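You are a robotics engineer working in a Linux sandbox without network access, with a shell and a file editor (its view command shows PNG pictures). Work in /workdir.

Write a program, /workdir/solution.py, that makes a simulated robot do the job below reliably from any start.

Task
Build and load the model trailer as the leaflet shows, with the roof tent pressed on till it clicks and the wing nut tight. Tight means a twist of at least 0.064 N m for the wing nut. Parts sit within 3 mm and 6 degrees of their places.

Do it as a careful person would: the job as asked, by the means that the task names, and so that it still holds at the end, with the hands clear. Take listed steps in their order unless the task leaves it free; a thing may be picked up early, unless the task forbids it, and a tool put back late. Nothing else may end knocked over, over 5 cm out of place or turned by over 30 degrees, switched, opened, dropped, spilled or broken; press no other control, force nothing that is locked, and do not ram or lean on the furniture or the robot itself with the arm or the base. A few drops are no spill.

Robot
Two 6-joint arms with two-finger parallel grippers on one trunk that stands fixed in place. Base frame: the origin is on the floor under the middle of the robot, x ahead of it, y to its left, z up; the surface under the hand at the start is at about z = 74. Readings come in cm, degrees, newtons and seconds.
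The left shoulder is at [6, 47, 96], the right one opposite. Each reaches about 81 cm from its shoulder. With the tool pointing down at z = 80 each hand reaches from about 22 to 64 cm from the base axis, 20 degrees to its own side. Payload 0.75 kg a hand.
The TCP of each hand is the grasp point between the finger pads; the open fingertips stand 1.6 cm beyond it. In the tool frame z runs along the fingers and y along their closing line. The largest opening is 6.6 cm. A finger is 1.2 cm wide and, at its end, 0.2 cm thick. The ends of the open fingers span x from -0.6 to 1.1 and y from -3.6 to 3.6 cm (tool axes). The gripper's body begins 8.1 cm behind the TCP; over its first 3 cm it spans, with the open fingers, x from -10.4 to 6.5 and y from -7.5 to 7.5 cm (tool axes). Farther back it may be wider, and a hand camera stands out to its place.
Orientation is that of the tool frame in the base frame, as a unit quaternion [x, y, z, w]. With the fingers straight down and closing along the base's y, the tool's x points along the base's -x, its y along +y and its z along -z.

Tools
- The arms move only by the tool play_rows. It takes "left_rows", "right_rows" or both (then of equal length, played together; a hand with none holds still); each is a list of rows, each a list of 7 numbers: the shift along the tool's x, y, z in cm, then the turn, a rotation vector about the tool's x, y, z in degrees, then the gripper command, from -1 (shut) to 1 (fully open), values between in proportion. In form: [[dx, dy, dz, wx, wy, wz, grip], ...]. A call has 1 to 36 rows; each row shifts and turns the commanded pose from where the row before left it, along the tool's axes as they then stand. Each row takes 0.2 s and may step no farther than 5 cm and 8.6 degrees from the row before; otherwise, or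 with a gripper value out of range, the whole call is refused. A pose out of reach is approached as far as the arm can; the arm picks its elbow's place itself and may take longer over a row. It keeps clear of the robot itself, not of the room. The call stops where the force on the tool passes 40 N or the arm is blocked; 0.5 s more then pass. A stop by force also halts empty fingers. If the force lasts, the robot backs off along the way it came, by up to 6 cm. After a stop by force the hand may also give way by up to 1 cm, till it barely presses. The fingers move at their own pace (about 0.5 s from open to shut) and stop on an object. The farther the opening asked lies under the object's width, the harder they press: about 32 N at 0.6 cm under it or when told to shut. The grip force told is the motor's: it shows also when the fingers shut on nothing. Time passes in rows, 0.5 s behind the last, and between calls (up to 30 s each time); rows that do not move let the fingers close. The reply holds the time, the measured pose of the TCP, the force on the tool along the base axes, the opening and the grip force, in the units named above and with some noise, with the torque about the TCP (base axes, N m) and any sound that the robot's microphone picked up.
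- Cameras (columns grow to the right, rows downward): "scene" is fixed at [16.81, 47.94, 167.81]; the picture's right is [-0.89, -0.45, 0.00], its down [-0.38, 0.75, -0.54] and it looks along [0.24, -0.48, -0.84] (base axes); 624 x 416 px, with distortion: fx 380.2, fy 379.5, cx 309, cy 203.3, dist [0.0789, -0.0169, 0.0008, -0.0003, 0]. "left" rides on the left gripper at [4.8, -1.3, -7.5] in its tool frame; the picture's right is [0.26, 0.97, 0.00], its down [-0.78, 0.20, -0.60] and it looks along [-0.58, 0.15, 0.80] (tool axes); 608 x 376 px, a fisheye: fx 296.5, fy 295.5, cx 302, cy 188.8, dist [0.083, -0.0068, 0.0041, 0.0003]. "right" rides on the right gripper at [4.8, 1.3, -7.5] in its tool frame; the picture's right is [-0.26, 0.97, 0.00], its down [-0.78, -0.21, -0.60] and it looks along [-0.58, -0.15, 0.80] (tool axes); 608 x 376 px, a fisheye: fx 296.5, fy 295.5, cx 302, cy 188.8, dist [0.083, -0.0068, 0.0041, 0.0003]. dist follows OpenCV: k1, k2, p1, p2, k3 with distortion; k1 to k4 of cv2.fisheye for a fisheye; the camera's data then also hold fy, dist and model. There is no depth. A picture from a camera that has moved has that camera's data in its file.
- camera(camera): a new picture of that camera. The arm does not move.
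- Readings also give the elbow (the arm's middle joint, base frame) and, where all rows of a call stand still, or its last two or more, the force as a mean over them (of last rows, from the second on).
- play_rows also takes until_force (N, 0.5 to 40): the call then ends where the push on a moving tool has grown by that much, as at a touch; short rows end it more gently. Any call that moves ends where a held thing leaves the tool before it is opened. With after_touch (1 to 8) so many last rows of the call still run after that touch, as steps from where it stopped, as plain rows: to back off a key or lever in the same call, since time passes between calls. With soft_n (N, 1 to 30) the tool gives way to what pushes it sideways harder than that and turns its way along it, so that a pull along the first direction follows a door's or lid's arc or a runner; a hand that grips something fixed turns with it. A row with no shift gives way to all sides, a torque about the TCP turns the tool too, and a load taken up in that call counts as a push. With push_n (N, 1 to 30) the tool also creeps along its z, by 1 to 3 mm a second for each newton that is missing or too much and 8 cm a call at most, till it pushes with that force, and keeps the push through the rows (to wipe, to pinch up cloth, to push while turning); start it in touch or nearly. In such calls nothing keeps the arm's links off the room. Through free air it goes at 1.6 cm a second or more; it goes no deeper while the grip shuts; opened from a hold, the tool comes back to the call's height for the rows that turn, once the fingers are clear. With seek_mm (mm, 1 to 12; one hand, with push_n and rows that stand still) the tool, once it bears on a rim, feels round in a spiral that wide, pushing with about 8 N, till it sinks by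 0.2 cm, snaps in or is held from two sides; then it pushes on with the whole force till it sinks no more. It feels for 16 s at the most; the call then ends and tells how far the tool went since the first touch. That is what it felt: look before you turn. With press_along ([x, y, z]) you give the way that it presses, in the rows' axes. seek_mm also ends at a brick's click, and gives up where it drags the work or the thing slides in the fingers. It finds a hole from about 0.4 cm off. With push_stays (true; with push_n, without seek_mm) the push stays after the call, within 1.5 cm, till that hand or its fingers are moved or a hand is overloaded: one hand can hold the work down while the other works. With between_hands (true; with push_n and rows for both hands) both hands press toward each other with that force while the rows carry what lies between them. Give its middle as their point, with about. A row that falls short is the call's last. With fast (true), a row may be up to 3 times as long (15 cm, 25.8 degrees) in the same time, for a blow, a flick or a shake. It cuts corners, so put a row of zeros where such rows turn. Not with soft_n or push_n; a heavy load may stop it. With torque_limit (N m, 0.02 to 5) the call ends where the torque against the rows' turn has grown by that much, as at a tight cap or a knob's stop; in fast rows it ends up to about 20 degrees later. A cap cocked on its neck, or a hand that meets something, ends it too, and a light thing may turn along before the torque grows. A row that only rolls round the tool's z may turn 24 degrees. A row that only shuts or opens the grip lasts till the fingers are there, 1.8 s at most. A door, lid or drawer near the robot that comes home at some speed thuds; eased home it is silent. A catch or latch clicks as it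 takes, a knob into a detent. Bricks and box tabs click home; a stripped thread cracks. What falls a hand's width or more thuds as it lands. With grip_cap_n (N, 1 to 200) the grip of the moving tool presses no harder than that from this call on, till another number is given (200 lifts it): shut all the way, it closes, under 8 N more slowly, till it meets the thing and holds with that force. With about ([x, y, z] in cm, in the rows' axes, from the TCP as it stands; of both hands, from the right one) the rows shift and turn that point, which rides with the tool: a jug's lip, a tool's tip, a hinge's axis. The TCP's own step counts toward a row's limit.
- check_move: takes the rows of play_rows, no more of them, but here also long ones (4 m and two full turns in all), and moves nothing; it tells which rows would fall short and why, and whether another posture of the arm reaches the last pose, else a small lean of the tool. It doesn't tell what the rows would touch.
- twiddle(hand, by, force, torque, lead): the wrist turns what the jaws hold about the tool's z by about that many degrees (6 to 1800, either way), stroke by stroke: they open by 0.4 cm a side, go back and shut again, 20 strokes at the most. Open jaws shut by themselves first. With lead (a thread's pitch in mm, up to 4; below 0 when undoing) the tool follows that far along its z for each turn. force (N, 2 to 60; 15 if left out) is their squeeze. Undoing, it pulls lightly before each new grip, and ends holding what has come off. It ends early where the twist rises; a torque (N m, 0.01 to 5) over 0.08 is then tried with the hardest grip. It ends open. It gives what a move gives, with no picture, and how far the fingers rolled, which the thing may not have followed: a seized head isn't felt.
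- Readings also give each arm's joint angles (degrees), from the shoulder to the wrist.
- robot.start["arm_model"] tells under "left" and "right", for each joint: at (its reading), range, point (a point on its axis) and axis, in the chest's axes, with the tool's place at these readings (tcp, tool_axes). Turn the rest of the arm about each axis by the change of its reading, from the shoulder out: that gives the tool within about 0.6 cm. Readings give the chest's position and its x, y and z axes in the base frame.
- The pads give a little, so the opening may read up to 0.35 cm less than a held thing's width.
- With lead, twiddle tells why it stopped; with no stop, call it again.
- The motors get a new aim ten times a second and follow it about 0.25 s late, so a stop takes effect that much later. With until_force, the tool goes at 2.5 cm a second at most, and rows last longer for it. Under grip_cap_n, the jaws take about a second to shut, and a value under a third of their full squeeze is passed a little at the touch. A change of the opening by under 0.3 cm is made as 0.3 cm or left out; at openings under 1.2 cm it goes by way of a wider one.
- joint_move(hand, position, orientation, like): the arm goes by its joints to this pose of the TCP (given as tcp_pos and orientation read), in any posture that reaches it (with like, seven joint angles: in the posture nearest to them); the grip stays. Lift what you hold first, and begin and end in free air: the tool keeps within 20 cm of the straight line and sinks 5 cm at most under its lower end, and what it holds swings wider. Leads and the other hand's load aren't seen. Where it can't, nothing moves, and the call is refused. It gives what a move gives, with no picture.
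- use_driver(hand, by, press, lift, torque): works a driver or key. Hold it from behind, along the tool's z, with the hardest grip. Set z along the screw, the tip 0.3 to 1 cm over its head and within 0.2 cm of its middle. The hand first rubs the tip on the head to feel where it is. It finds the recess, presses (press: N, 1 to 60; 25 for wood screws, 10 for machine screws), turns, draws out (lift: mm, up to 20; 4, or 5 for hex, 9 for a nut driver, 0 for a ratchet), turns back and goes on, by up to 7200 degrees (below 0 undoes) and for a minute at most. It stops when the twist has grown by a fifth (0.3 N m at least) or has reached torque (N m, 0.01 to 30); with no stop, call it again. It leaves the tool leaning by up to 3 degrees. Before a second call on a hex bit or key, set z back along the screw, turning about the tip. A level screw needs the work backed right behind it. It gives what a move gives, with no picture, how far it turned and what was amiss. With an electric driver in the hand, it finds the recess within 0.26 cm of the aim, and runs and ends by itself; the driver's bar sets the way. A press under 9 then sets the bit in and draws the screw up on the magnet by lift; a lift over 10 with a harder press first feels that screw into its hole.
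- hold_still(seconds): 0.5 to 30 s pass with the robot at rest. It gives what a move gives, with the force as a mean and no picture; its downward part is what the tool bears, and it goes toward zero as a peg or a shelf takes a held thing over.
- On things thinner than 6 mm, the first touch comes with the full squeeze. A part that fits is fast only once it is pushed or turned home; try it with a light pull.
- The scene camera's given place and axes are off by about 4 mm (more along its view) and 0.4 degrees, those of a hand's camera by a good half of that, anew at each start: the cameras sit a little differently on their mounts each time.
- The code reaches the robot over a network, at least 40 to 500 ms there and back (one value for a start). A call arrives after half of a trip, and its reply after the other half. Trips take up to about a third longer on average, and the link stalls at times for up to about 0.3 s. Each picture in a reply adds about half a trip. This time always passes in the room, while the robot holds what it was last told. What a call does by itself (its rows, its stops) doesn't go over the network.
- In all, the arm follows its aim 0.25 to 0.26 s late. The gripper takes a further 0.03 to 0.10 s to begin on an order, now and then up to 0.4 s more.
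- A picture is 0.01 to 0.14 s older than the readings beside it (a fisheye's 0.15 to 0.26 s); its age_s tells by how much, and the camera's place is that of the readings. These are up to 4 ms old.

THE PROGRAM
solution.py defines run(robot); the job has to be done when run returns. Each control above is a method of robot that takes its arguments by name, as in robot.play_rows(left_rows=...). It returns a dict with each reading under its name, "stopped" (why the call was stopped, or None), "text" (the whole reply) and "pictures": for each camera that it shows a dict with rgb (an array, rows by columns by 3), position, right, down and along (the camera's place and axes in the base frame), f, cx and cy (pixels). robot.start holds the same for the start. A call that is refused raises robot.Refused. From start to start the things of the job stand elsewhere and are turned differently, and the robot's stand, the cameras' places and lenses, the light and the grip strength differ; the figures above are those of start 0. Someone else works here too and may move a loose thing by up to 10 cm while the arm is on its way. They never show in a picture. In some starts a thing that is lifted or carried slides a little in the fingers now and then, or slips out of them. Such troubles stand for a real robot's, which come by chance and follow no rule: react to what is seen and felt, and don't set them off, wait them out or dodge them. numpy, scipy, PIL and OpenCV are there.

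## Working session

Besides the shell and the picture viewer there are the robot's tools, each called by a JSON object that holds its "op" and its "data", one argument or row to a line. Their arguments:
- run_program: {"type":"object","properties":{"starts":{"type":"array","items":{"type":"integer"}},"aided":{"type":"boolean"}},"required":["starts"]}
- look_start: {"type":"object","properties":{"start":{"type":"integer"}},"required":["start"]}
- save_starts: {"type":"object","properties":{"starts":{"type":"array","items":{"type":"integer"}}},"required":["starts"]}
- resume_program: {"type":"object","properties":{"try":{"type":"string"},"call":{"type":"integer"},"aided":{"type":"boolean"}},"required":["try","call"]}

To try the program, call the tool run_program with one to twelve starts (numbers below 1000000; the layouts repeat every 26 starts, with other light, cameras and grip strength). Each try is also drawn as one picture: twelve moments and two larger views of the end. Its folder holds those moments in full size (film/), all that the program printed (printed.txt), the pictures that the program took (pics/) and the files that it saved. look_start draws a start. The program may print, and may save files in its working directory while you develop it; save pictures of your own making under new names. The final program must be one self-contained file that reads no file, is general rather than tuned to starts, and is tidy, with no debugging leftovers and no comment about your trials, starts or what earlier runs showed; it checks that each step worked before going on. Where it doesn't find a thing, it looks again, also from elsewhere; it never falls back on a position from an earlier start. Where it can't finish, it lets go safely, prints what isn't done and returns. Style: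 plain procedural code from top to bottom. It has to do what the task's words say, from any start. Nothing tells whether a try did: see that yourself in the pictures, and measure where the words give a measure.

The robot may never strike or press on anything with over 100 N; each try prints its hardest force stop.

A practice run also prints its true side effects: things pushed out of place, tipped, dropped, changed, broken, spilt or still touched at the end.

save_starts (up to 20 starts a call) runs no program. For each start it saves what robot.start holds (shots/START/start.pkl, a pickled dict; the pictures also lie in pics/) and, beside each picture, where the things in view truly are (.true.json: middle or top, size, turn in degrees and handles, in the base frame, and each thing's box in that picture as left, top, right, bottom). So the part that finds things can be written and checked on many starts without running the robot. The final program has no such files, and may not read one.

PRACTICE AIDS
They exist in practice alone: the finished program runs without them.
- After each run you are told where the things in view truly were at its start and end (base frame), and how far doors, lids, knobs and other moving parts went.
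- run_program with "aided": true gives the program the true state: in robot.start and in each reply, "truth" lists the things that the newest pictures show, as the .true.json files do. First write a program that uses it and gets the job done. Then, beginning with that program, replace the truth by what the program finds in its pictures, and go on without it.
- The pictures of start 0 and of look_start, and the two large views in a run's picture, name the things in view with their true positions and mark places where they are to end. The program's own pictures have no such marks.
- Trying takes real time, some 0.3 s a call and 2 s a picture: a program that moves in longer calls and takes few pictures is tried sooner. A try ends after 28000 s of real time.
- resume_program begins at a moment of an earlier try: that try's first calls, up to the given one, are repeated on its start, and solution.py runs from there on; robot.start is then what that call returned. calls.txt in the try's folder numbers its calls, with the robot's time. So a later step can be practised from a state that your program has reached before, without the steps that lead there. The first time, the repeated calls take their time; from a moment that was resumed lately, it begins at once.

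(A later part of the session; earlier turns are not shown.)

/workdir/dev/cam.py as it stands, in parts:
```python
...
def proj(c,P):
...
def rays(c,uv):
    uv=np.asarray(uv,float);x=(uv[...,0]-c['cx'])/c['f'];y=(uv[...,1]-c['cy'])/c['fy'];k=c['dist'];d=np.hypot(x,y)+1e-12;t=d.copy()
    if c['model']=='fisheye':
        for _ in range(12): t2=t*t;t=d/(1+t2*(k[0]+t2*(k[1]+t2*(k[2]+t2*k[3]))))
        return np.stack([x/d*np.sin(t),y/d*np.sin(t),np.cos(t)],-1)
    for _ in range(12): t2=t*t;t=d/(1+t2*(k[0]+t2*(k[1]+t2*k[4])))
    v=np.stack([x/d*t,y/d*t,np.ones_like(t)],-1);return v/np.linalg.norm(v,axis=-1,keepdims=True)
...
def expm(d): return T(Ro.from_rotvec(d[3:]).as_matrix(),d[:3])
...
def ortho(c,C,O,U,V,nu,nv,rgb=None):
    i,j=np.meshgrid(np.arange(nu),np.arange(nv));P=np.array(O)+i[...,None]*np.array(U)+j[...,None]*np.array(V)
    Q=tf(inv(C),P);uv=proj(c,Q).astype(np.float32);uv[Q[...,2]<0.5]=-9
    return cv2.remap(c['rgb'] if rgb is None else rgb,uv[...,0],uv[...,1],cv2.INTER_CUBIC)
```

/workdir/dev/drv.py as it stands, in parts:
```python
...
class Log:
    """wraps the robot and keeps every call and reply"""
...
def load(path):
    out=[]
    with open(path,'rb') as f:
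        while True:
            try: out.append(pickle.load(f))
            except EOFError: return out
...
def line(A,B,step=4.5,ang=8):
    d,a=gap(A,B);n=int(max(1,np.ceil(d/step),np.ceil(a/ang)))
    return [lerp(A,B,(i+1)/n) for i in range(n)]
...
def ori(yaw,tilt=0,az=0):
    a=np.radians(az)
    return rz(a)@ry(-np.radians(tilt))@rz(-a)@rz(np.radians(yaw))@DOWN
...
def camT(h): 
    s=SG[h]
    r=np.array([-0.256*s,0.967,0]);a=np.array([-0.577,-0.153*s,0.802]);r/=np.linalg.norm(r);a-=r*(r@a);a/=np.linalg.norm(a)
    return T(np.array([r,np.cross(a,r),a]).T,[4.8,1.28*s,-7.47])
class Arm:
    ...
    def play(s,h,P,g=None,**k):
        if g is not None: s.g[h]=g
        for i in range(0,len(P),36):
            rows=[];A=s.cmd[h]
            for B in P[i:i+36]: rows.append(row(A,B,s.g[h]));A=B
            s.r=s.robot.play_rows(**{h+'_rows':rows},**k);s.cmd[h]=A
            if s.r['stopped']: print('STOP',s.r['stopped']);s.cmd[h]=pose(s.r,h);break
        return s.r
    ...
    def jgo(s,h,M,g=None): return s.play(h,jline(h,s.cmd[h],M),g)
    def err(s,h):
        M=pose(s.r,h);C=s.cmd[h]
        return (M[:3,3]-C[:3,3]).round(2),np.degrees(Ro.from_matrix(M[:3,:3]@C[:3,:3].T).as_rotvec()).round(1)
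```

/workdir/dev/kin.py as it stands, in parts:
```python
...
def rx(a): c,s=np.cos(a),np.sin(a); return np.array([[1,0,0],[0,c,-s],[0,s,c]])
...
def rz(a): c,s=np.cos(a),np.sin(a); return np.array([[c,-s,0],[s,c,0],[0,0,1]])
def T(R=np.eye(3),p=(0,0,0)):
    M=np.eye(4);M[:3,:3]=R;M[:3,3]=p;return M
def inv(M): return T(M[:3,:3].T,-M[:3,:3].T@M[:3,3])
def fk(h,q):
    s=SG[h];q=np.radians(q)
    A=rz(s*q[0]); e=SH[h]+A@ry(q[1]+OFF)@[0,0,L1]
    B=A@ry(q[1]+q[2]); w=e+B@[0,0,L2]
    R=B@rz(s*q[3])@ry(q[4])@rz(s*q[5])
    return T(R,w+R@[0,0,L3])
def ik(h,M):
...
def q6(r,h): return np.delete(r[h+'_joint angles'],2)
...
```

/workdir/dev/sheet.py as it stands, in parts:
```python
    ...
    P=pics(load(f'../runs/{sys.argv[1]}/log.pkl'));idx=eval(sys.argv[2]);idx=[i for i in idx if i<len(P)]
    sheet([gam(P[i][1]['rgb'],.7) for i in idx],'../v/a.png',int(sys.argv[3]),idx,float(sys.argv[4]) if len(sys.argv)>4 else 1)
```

```bash
cd /workdir/dev; cat > meas.py <<'E'
from drv import *;from cam import *
np.set_printoptions(suppress=True,linewidth=200,precision=2)
V,X,mask=pickle.load(open('sfm2.pkl','rb'));V={v['i']:v for v in V}
G=expm(np.array([-1.336,-0.13,1.123,0.004,0.011,0.011]))
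for v in V.values(): v['W']=G@v['Cb']
def tri(obs):
    A=np.zeros((3,3));b=np.zeros(3)
    for i,u in obs:
        d=V[i]['W'][:3,:3]@rays(V[i]['c'],u);M=np.eye(3)-np.outer(d,d);A+=M;b+=M@V[i]['W'][:3,3]
    p=np.linalg.solve(A,b);return p,[round(float(np.linalg.norm(proj(V[i]['c'],tf(inv(V[i]['W']),p))-u)),1) for i,u in obs]
if __name__=='__main__':
    o={3:(0,0),4:(972,0),5:(0,601),13:(972,601),2:(0,1202),1:(972,1202)}
    f=lambda *a:[(i,(np.array([x,y])-o[i]+.5)/1.6-.5) for i,x,y in a]
    for ob in [f((4,1275,52),(5,359,1040)),f((4,1359,52),(5,436,1037)),f((4,1566,68),(5,627,1022)),f((4,1650,82),(5,706,1015),(3,675,19)),f((4,1269,179),(5,378,1141),(3,407,23)),f((5,703,1122),(3,647,100)),f((4,1281,482),(3,349,249),(13,1457,942)),f((4,1577,505),(3,567,317)),f((4,1288,554),(3,336,318),(13,1480,1051)),f((4,1349,563),(3,382,334),(13,1558,1037)),f((4,1496,574),(3,492,368)),f((4,1557,576),(3,540,382)),f((4,1217,241),(3,353,63),(13,1322,663))]:
        print(*tri(ob))
E
python3 meas.py
```

```text
[44.36 -3.09 81.53] [0.6, 0.6]
[46.96 -3.09 81.53] [0.2, 0.2]
[52.99 -3.09 81.52] [0.4, 0.4]
[55.56 -3.15 81.57] [0.3, 0.6, 0.6]
[44.4  -6.95 81.68] [0.8, 0.9, 0.3]
[55.52 -7.08 81.67] [1.2, 1.0]
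[ 44.34 -17.81  81.66] [0.6, 0.5, 0.4]
[ 55.46 -17.91  81.61] [0.1, 0.1]
[ 44.33 -21.59  81.71] [0.4, 0.3, 0.6]
[ 46.86 -21.71  81.63] [0.2, 0.1, 0.2]
[ 52.82 -21.79  81.56] [0.5, 0.4]
[ 55.39 -21.76  81.65] [0.0, 0.0]
[42.1  -9.16 80.59] [0.9, 0.5, 0.9]
```

```bash
cd /workdir/dev; cat >> meas.py <<'E'
def gridded(i,O,U,Vv,ru,rv,px=30,g=.6,lab=None,W=None,c=None):
    """ortho view of plane O+u*U+v*V, u to the right, v upward"""
    U=np.array(U,float);Vv=np.array(Vv,float);nu=int((ru[1]-ru[0])*px);nv=int((rv[1]-rv[0])*px)
    im=ortho(c or V[i]['c'],V[i]['W'] if W is None else W,np.array(O)+ru[0]*U+rv[1]*Vv,U/px,-Vv/px,nu,nv)
    im=np.ascontiguousarray((255*(im/255.)**g).astype(np.uint8)[:,:,::-1]);ov=im.copy()
    for u in range(int(np.ceil(ru[0])),int(ru[1])+1):
        x=int(round((u-ru[0])*px));cv2.line(ov,(x,0),(x,nv),(255,255,0),1)
    for v in range(int(np.ceil(rv[0])),int(rv[1])+1):
        y=int(round((rv[1]-v)*px));cv2.line(ov,(0,y),(nu,y),(255,255,0),1)
    im=cv2.addWeighted(im,.8,ov,.2,0)
    for u in range(int(np.ceil(ru[0])),int(ru[1])+1): cv2.putText(im,str(u),(int((u-ru[0])*px)-6,nv-4),0,.4,(0,0,255),1)
    for v in range(int(np.ceil(rv[0])),int(rv[1])+1): cv2.putText(im,str(v),(1,int((rv[1]-v)*px)+4),0,.4,(0,0,255),1)
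    cv2.putText(im,str(lab or i),(22,16),0,.6,(0,255,255),2);return im
def tile(ims,cols,out='../v/a.png'):
    h=max(i.shape[0] for i in ims);w=max(i.shape[1] for i in ims)
    ims=[np.pad(i,((0,h-i.shape[0]+2),(0,w-i.shape[1]+2),(0,0))) for i in ims]
    while len(ims)%cols:ims.append(ims[0]*0)
    cv2.imwrite(out,np.vstack([np.hstack(ims[i:i+cols]) for i in range(0,len(ims),cols)]))
E
python3 -c "
from meas import *
O=np.array([49.92,-12.4,81.62]);a=-0.005;ex=[1,a,0];ey=[-a,1,0]
tile([gridded(i,O,ex,ey,(-10,10),(-11,11),40) for i in (4,3)]+[gridded(i,O-[0,0,.9],ex,ey,(-10,10),(8,24),40) for i in (5,50)],2)
"
```

```text
(no output)
```

View /workdir/v/a.png

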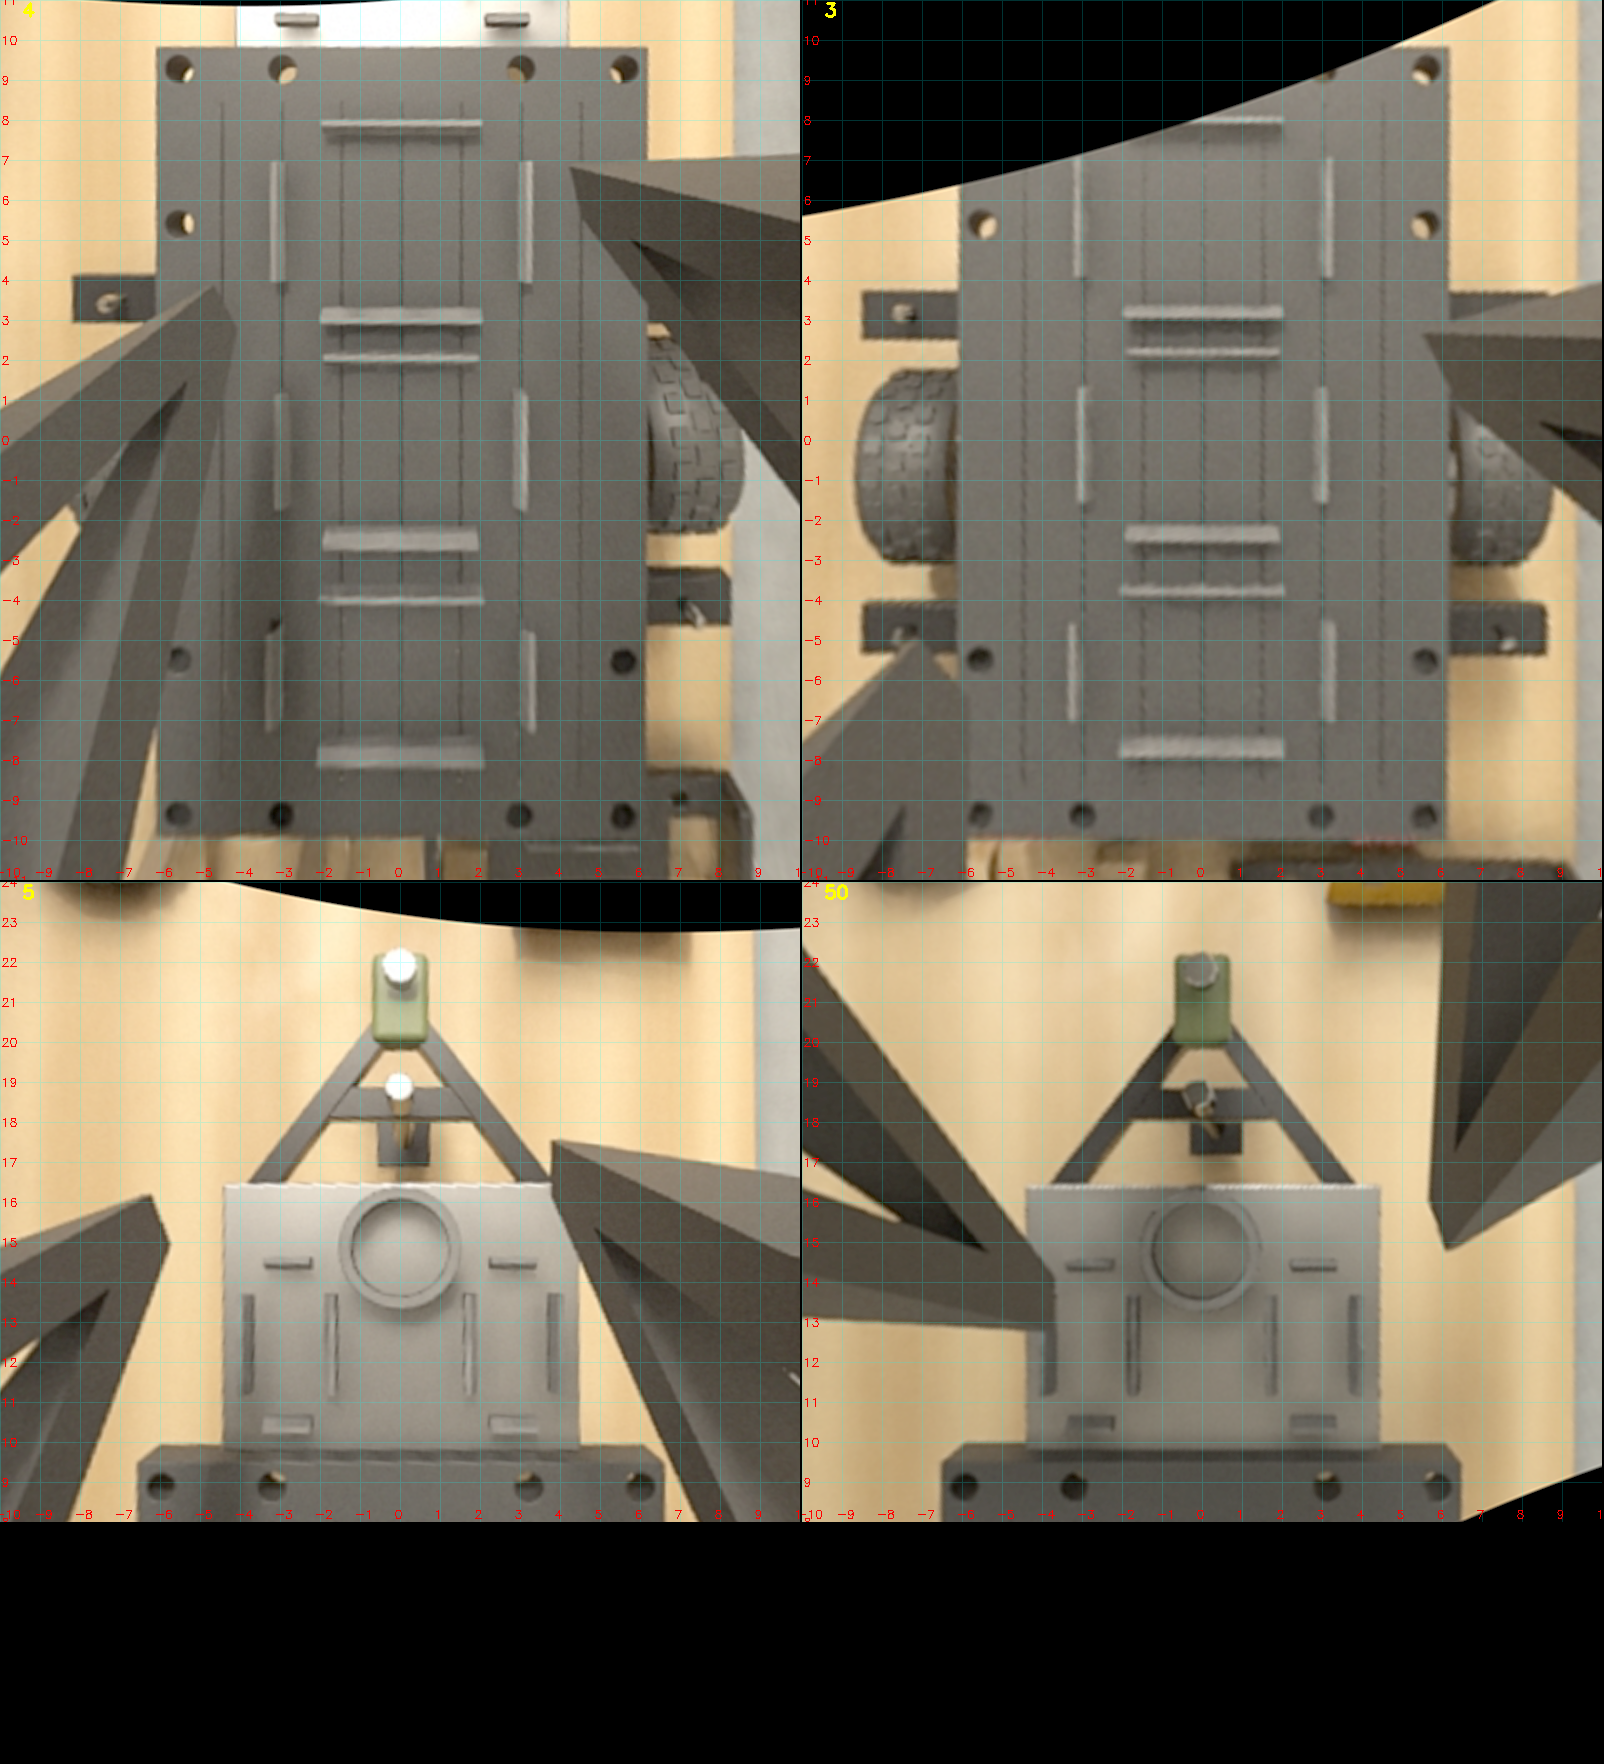

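```bash
cd /workdir/dev; python3 -c "
from meas import *
O=np.array([49.92,-12.4,81.62]);ex=[1,0,0];ey=[0,1,0];ez=[0,0,1]
tile([gridded(23,O-[7.6,0,0],ey,ez,(-11,11),(-7.5,2),40),gridded(59,O-[4.5,0,0],ey,ez,(1,23),(-7.5,2),40),
gridded(17,[33.2,-16.8,75],ey,ez,(-11,11),(-1,6),40),gridded(57,[33.2,4.2,75],ey,ez,(-11,11),(-1,6),40),
gridded(18,[42.6,-32.3,75],ey,ez,(-11,11),(-1,11),40),gridded(29,[42.6,-32.3,75],ey,ez,(-11,11),(-1,11),40),
gridded(14,[56.5,-35.8,76.5],ey,[-1,0,0],(-11,11),(-6,6),40),gridded(2,[56.5,-35.8,76.5],ey,[-1,0,0],(-11,11),(-6,6),40)],2)
"
```

```text
(no output)
```

View /workdir/v/a.png

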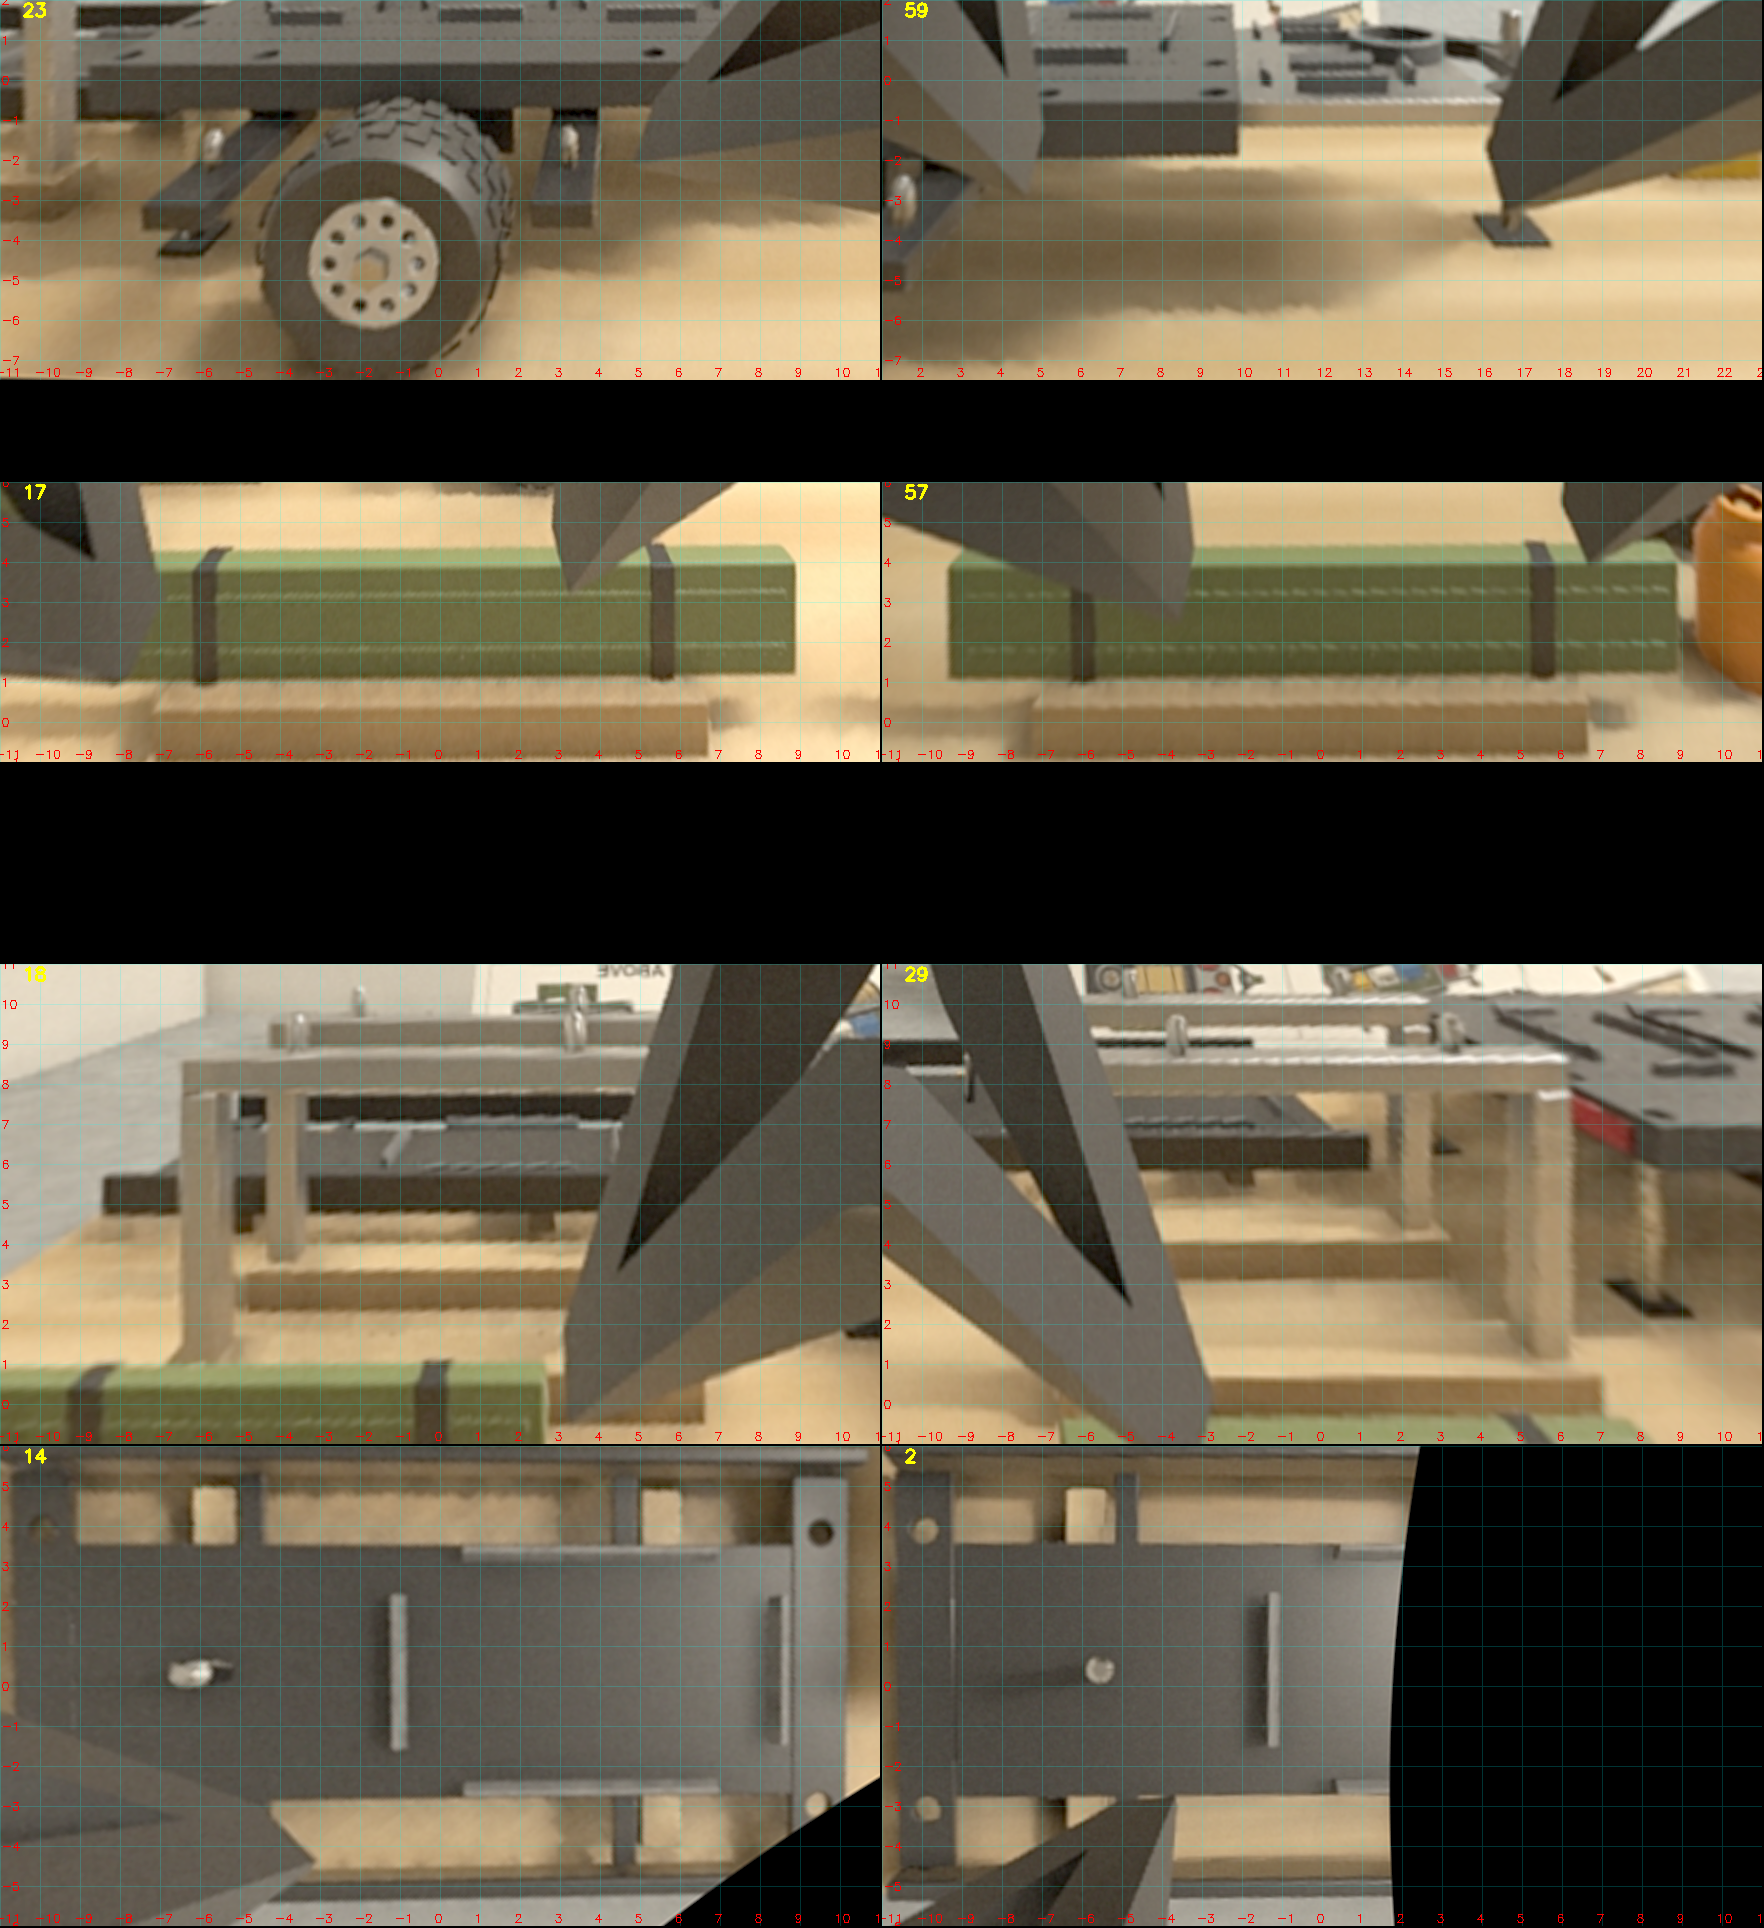

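```bash
cd /workdir/dev; cat >> meas.py <<'E'
def zoom(i,P,half=4,n=380,g=.7,W=None,c=None,up=(0,0,1)):
    W=V[i]['W'] if W is None else W;d=np.array(P)-W[:3,3];d/=np.linalg.norm(d);u=np.cross(d,up);u/=np.linalg.norm(u);v=np.cross(u,d)
    return gridded(i,P,u,v,(-half,half),(-half,half),n/2/half,g,lab='%s e%d'%(i,-np.degrees(np.arcsin(d[2]))),W=W,c=c)
E
python3 -c "
from meas import *
z=zoom
tile([z(73,[66.6,27.2,76]),z(46,[66.6,27.2,76]),z(61,[66.6,27.2,76]),z(73,[57,22.7,76.6]),z(61,[57,22.7,76.6]),
z(52,[57,22.7,76.6]),z(74,[57,15.4,76.4]),z(61,[57,15.4,76.4]),z(76,[49,23.9,77]),z(65,[49,23.9,77]),
z(49,[49,23.9,77]),z(57,[34.8,15.7,77]),z(67,[34.8,15.7,77]),z(76,[48.5,36.8,75],6),z(49,[48.5,36.8,75],6),
z(45,[27,27,75],3),z(48,[27,27,75],3),z(75,[40.5,17.7,76]),z(19,[30,-44,76],6),z(15,[30,-44,76],6)],5)
"
```

```text
(no output)
```

View /workdir/v/a.png

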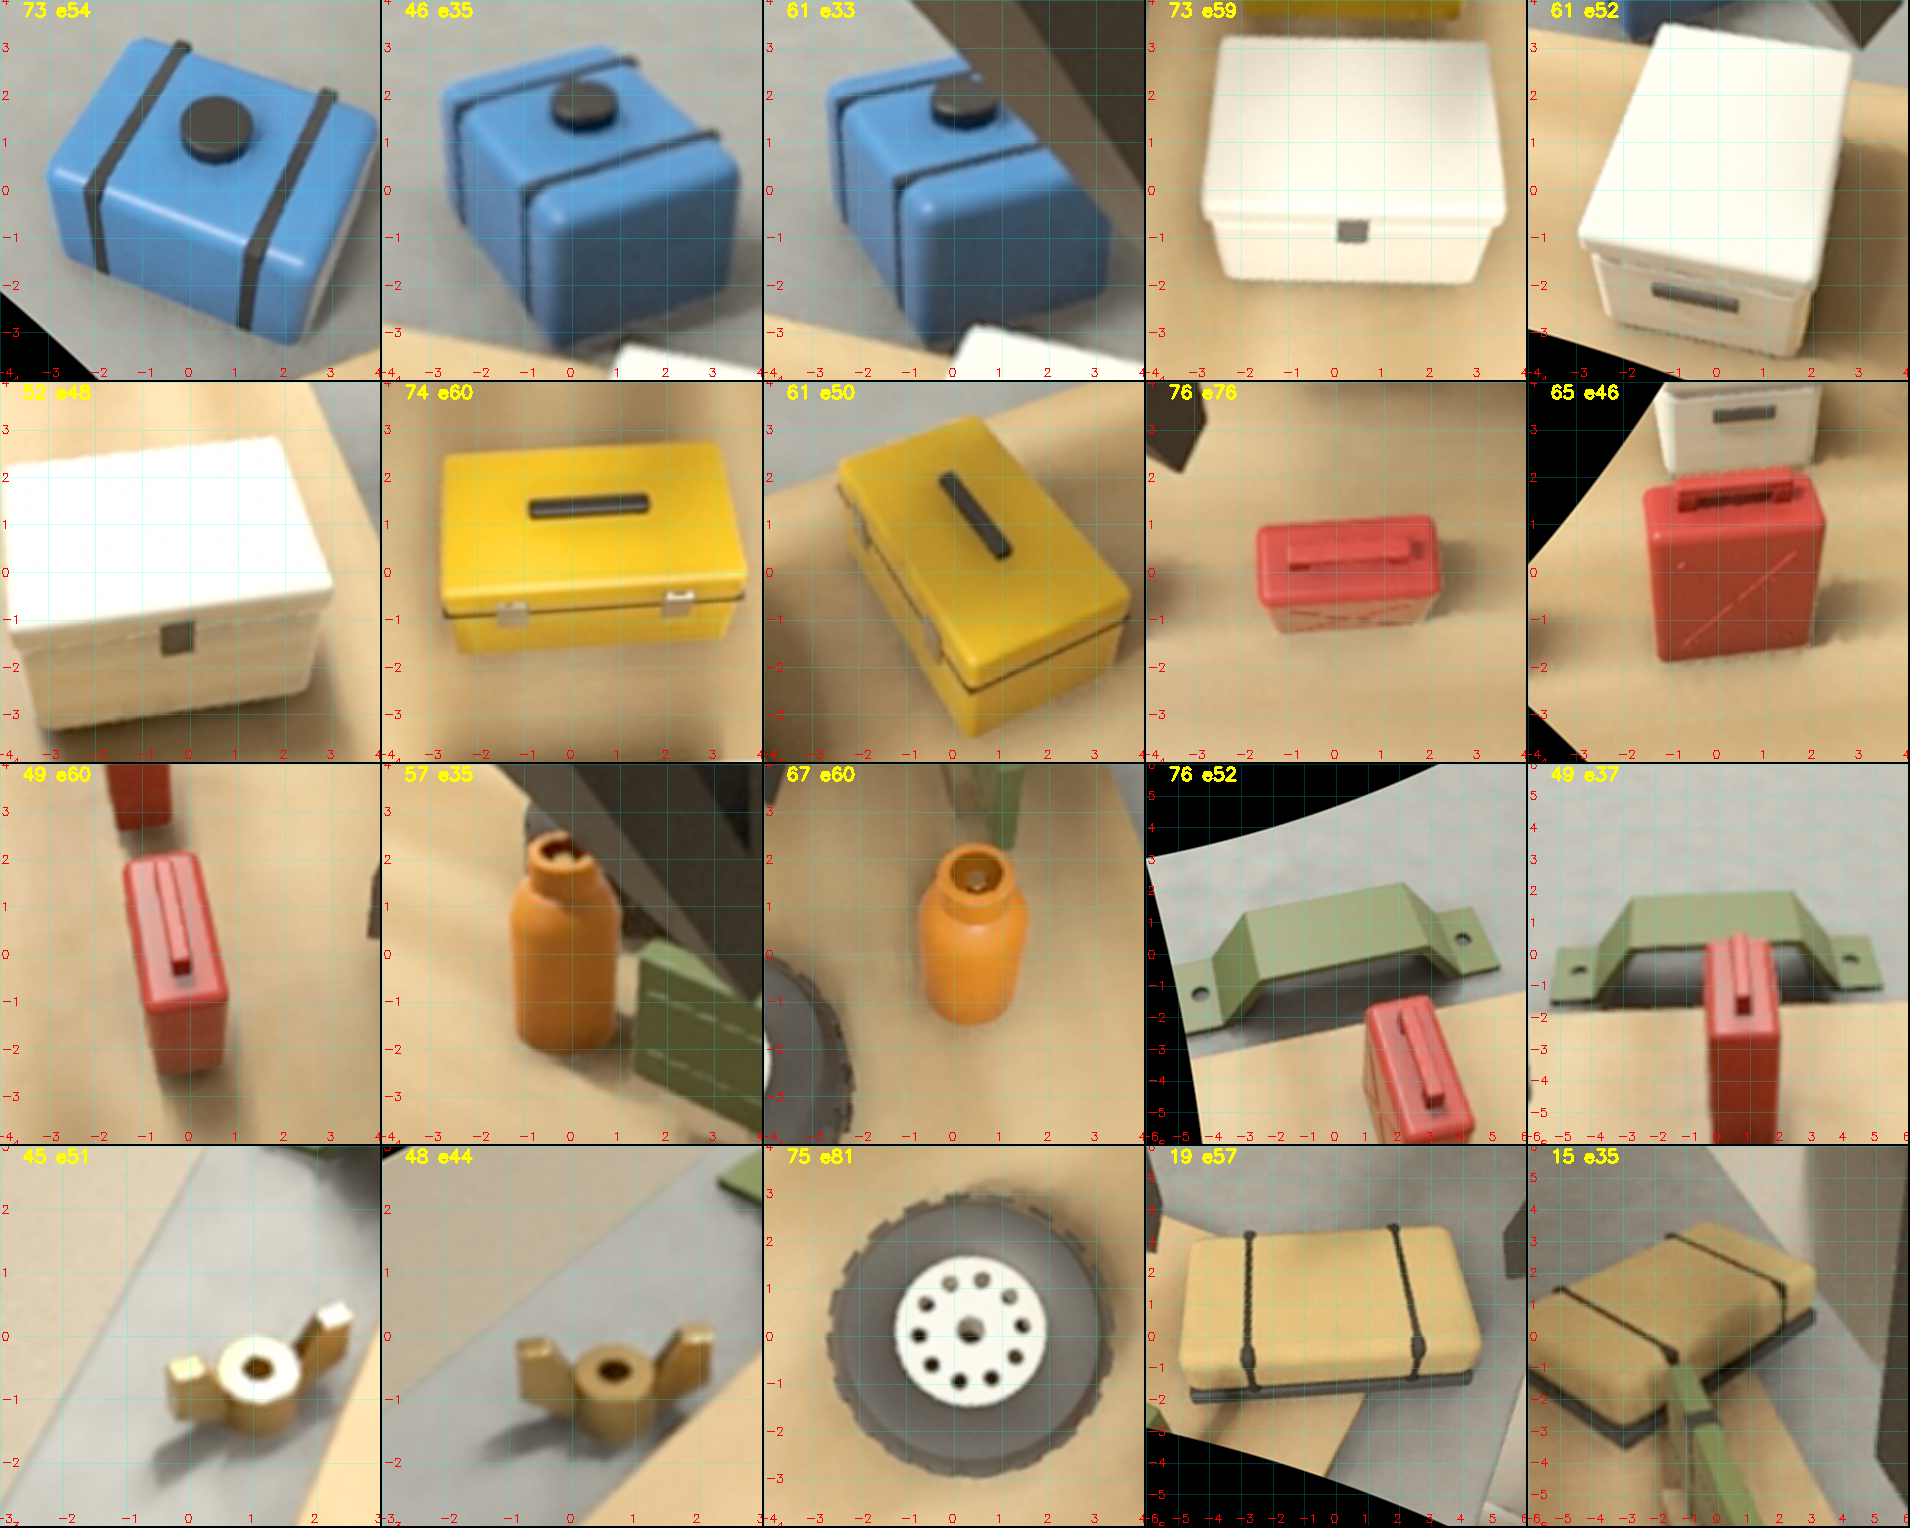

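```bash
cd /workdir/dev; cat >> drv.py <<'E'
OFF0={'right':np.array([0.24,-0.18,-0.02,-1.51,1.94,-0.06]),'left':np.array([-0.82,-0.85,0.3,2.92,0.95,3.23])}
def c0(h,M,shift=(-.15,-.15,0)):
    M=M.copy();M[:3,3]+=shift;q=ik(h,M);assert q is not None,M;return fk(h,q-OFF0[h])
def viewpose(h,tgt,frm,d,n=4000,seed=0):
    rng=np.random.default_rng(seed);best=None;frm=np.array(frm)/np.linalg.norm(frm);C=camT(h)
    for a in np.arange(0,360,10):
        z=-frm;x=np.cross(z,[0.01,0.02,1]);x/=np.linalg.norm(x);R=np.array([x,np.cross(z,x),z]).T@rz(np.radians(a))@rx(-0.15)
        M=T(R,np.array(tgt)+frm*d)@inv(C);q=ik(h,M)
        if q is not None and -100<q[1]<67 and 22<q[2]<172 and 10<q[4]<122 and abs(q[5])<170 and abs(q[3])<150:
            s=M[2,2]+abs(q[3])/300
            if best is None or s<best[0]:best=(s,M,q)
    return best
E
cat > ../solution.py <<'E'
import sys; sys.path.insert(0,'/workdir/dev')
from drv import *
np.set_printoptions(suppress=True,linewidth=200,precision=2)
def run(robot):
    robot=Log(robot);A=Arm(robot);R='right';L='left'
    def go(h,R_,p,g=None,step=4.5,**k):
        r=A.go(h,c0(h,T(R_,p)),g,step,**k);print(h,p,*A.err(h),r[h+'_wrist_force'],r[h+'_gripper_width'],r['stopped']);return r
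    def look(tgt,frm,d):
        b=viewpose(L,tgt,frm,d)
        if b is None: print('no view',frm);return
        A.jgo(L,c0(L,b[1]));A.play(L,[A.cmd[L]]);robot.camera(camera=L)
    A.jgo(L,T(ori(0),[28,30,100]))
    go(R,ori(0),[41.5,-20.5,90],-1);go(R,ori(0),[41.5,-20.5,82.4],-1,2);A.play(R,[A.cmd[R]]);robot.camera(camera=R)
    r=go(R,ori(0),[45.5,-20.5,82.4],-1,.4,until_force=22);print(r['text']);robot.camera(camera=R)
    go(R,ori(0),[41,-20.5,83]);go(R,ori(0),[41,-20.5,92]);robot.camera(camera='scene')
    # small steps
    base=c0(R,T(ori(0),[40,-12,90]));A.go(R,base);A.play(R,[base]*2)
    for ax in range(3):
        for s in [.1,.2,.3,.5,.7,.5,.3,.1,0,-.2,-.5,0]:
            M=base.copy();M[ax,3]+=s;A.play(R,[M]);print(ax,s,*A.err(R),(q6(A.r,R)-ik(R,M)).round(2),A.r['right_wrist_force'])
    # gripper views
    go(R,ori(0),[36,-5,100],1)
    for frm in([0,1,0.1],[-1,1,-.1],[1,1.2,0]): look([36,-5,105],frm,24)
    go(R,ori(90),[36,-5,100],1);look([36,-5,105],[0,1,.1],24)
    go(R,ori(-90),[36,-5,100],-1);look([36,-5,105],[0,1,.1],24)
    A.jgo(L,T(ori(0),[28,30,100]))
    # finger pictures
    for g in(-1,-.6,0,.5,1):
        A.play(R,[A.cmd[R]]*3,g);A.play(L,[A.cmd[L]]*3,g);robot.camera(camera=R);robot.camera(camera=L)
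    # long panel
    O=ori(-90)
    go(R,O,[33.5,-16.8,85],-.2);go(R,O,[33.5,-16.8,78.6],None,1.5);A.play(R,[A.cmd[R]]);robot.camera(camera=R)
    r=A.play(R,[A.cmd[R]]*3,-1);print(r['text']);robot.camera(camera=R)
    go(R,O,[33.5,-16.8,81],None,.5);go(R,O,[33.5,-16.8,90]);robot.camera(camera=R)
    go(R,ori(0),[36,-5,98]);robot.camera(camera=R);look([36,-5,96],[0,1,0],18);look([40,-5,96],[0,1,-.2],15)
    A.jgo(L,T(ori(0),[28,30,100]))
    go(R,O,[33.5,-16.8,85]);robot.camera(camera=R);go(R,O,[33.5,-16.8,78.5],None,.5);A.play(R,[A.cmd[R]]*3,-.2);go(R,O,[33.5,-16.8,92]);robot.camera(camera=R)
    # hoop
    go(R,O,[43,-32.3,92]);go(R,O,[43,-32.3,83.8],None,1.5);A.play(R,[A.cmd[R]]);robot.camera(camera=R)
    r=A.play(R,[A.cmd[R]]*3,-1);robot.camera(camera=R)
    go(R,O,[43,-32.3,86],None,.5);go(R,O,[43,-32.3,97]);robot.camera(camera=R)
    go(R,ori(0),[36,-5,102]);robot.camera(camera=R);look([36,-5,96],[0,1,0],18);look([40,-5,94],[0,1,-.1],15)
    A.jgo(L,T(ori(0),[28,30,100]))
    go(R,O,[43,-32.3,97]);go(R,O,[43,-32.3,86]);robot.camera(camera=R);go(R,O,[43,-32.3,83.7],None,.5);A.play(R,[A.cmd[R]]*3,-.2);go(R,O,[43,-32.3,92]);robot.camera(camera=R)
    # rack
    go(R,O,[51.5,-35.8,92]);go(R,O,[51.5,-35.8,77.7],-.4,1.5);robot.camera(camera=R)
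    r=A.play(R,[A.cmd[R]]*3,-1);print(r['text']);go(R,O,[51.5,-35.8,80],None,.5);robot.camera(camera=R);go(R,O,[51.5,-35.8,92]);robot.camera(camera=R)
    go(R,O,[38,-8,100]);go(R,ori(0),[38,-8,102]);robot.camera(camera=R);look([38,-3,100],[0,1,0],22);look([38,-3,100],[0,1,-.5],22)
E
```

```text
(no output)
```

{"op": "run_program", "data": {
  "starts": [0]
}}

```text
start 0: the program ran to its end; ended at 187 s after 153 calls; force stops 0; side effects: none; picture: runs/006_start0/film.png
truly, at the start (base frame, cm): model water tank middle [66.6, 27.2, 75.9], turned -46.0 degrees; model cool box middle [57.0, 22.7, 76.6], turned -90.0 degrees; model tool chest middle [57.0, 15.4, 76.4], turned -90.0 degrees; model gas bottle middle [34.8, 15.7, 77.1], turned -174.0 degrees; model fuel can middle [49.0, 30.7, 77.1], turned -90.0 degrees; model mudguard middle [48.5, 36.8, 75.1], turned -179.0 degrees; long side panel middle [33.5, 4.2, 77.0], turned -90.0 degrees; short end panel middle [38.0, -34.3, 77.0], turned -90.0 degrees; rack hoop middle [47.8, -32.3, 79.8], turned -90.0 degrees; model fuel can middle [49.0, 23.9, 77.1], turned -90.0 degrees; model mudguard middle [31.0, 33.2, 75.6], turned -7.0 degrees; long side panel middle [33.5, -16.8, 77.0], turned -90.0 degrees; short end panel middle [33.0, -34.3, 77.0], turned -90.0 degrees; rack hoop middle [43.0, -32.3, 79.8], turned -90.0 degrees; roof rack middle [56.5, -35.8, 77.6], turned -90.0 degrees; trailer spare wheel middle [40.5, 17.7, 76.1], turned -90.0 degrees
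truly, at the end (base frame, cm): model water tank middle [66.6, 27.2, 75.9], turned -46.0 degrees; model cool box middle [57.0, 22.7, 76.6], turned -90.0 degrees; model tool chest middle [57.0, 15.4, 76.4], turned -90.0 degrees; model gas bottle middle [34.8, 15.7, 77.1], turned -174.0 degrees; model fuel can middle [49.0, 30.7, 77.1], turned -90.0 degrees; model mudguard middle [48.5, 36.8, 75.1], turned -179.0 degrees; long side panel middle [33.5, 4.2, 77.0], turned -90.0 degrees; short end panel middle [38.0, -34.3, 77.0], turned -90.0 degrees; rack hoop middle [47.8, -32.3, 79.8], turned -90.0 degrees; long side panel middle [33.5, -16.8, 77.0], turned -90.0 degrees; short end panel middle [33.0, -34.3, 77.0], turned -90.0 degrees; rack hoop middle [43.0, -32.3, 79.8], turned -90.0 degrees; roof rack middle [56.5, -35.8, 77.6], turned -90.0 degrees; trailer spare wheel middle [40.5, 17.7, 76.1], turned -90.0 degrees; model roof tent middle [31.7, -45.5, 76.1], turned -149.0 degrees; trailer board middle [46.0, -6.8, 75.1], turned -90.0 degrees
, -5.9, 1.7] 0.0 None
right [33.5, -16.8, 78.5] [-13.88  12.67   2.38] [   0.6    2.6 -107.6] [-1.8, -3.9, 2.1] 0.0 None
right [33.5, -16.8, 92] [-13.76  12.18   1.16] [  -0.5    1.7 -107.5] [0.4, 1.3, -3.4] 2.6 None
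right [43, -32.3, 92] [-41.1   23.57   1.88] [   0.5    1.8 -107.2] [-1.5, 6.7, -0.3] 2.6 None
right [43, -32.3, 83.8] [-41.25  23.94   2.61] [   1.4    2.9 -107.1] [-0.4, 0.3, 2.3] 2.6 None
right [43, -32.3, 86] [-41.14  23.26   1.54] [   0.4    1.3 -107.5] [-0.5, 1.8, -3.9] 0.0 None
right [43, -32.3, 97] [-41.04  23.1    1.3 ] [   0.3    1.4 -107.9] [0.4, 1.6, -3.3] 0.0 None
right [36, -5, 102] [-10.04  -5.7    1.11] [   1.     3.6 -122.9] [-3.4, -5.4, -3.1] 0.0 None
right [43, -32.3, 97] [-44.27  30.53   1.65] [   1.3    2.7 -122.5] [1.4, -6.5, -1.6] 0.0 None
right [43, -32.3, 86] [-44.52  31.65   1.97] [   1.6    3.2 -122.6] [-0.7, -0.2, 2.2] 0.0 None
right [43, -32.3, 83.7] [-44.57  31.89   2.06] [   1.6    3.  -122.5] [0.5, -0.4, 2.1] 0.0 None
right [43, -32.3, 92] [-44.4   31.01   0.51] [   0.7    1.1 -123. ] [-0.7, 0.2, -2.8] 2.6 None
right [51.5, -35.8, 92] [-59.02  30.63   0.72] [   1.3    1.4 -122.9] [-3.2, 8.7, -0.5] 2.6 None
right [51.5, -35.8, 77.7] [-59.04  30.92  14.59] [   1.8    2.5 -122.5] [-0.5, 2.7, 1.2] 2.01 None
time: 170.2
left_tcp_pos: [27.98, 29.91, 100.16]
left_orientation: [0.002, 1.0, -0.001, -0.002]
left_wrist_force: [2.6, -2.6, -0.4]
left_mean force: [2.76, -1.91, 0.13]
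left_torque: [-0.06, -0.04, -0.01]
left_gripper_width: 6.6
left_grip_force: 0.1
left_joint angles: [37.7, -13.9, 0.0, 116.2, 0.3, 77.8, 37.4]
left_elbow: [4.91, 47.89, 126.59]
right_tcp_pos: [-7.16, -4.71, 92.14]
right_orientation: [0.957, -0.291, 0.006, -0.006]
right_wrist_force: [-1.1, 0.9, 1.6]
right_mean force: [-0.71, 1.69, 0.42]
right_torque: [0.02, -0.03, 0.03]
right_gripper_width: 0.0
right_grip_force: 25.4
right_joint angles: [107.7, 20.2, 0.0, 89.2, -1.0, 70.5, -38.2]
right_elbow: [1.09, -31.81, 122.12]
right joints allow a turn about the tool's z of: [210.0, 0.0]
chest position: [-0.0, 0.01, 96.01]
chest axes: [[1.0, 0.0, 0.0], [0.0, 1.0, 0.0], [0.0, 0.0, 1.0]]
right [51.5, -35.8, 80] [-59.02  30.81  12.28] [   1.7    2.2 -122.6] [0.8, -1.1, -1.0] 0.0 None
right [51.5, -35.8, 92] [-59.04  30.72   0.28] [   1.5    2.4 -123. ] [0.2, -0.4, -0.5] 0.0 None
right [38, -8, 100] [-14.11  -1.77   0.12] [   1.1    3.1 -123. ] [-2.3, -5.3, -2.8] 0.0 None
right [38, -8, 102] [-14.17  -1.57  -0.09] [   0.4    3.  -123.1] [-2.1, -2.8, -3.4] 0.0 None
```

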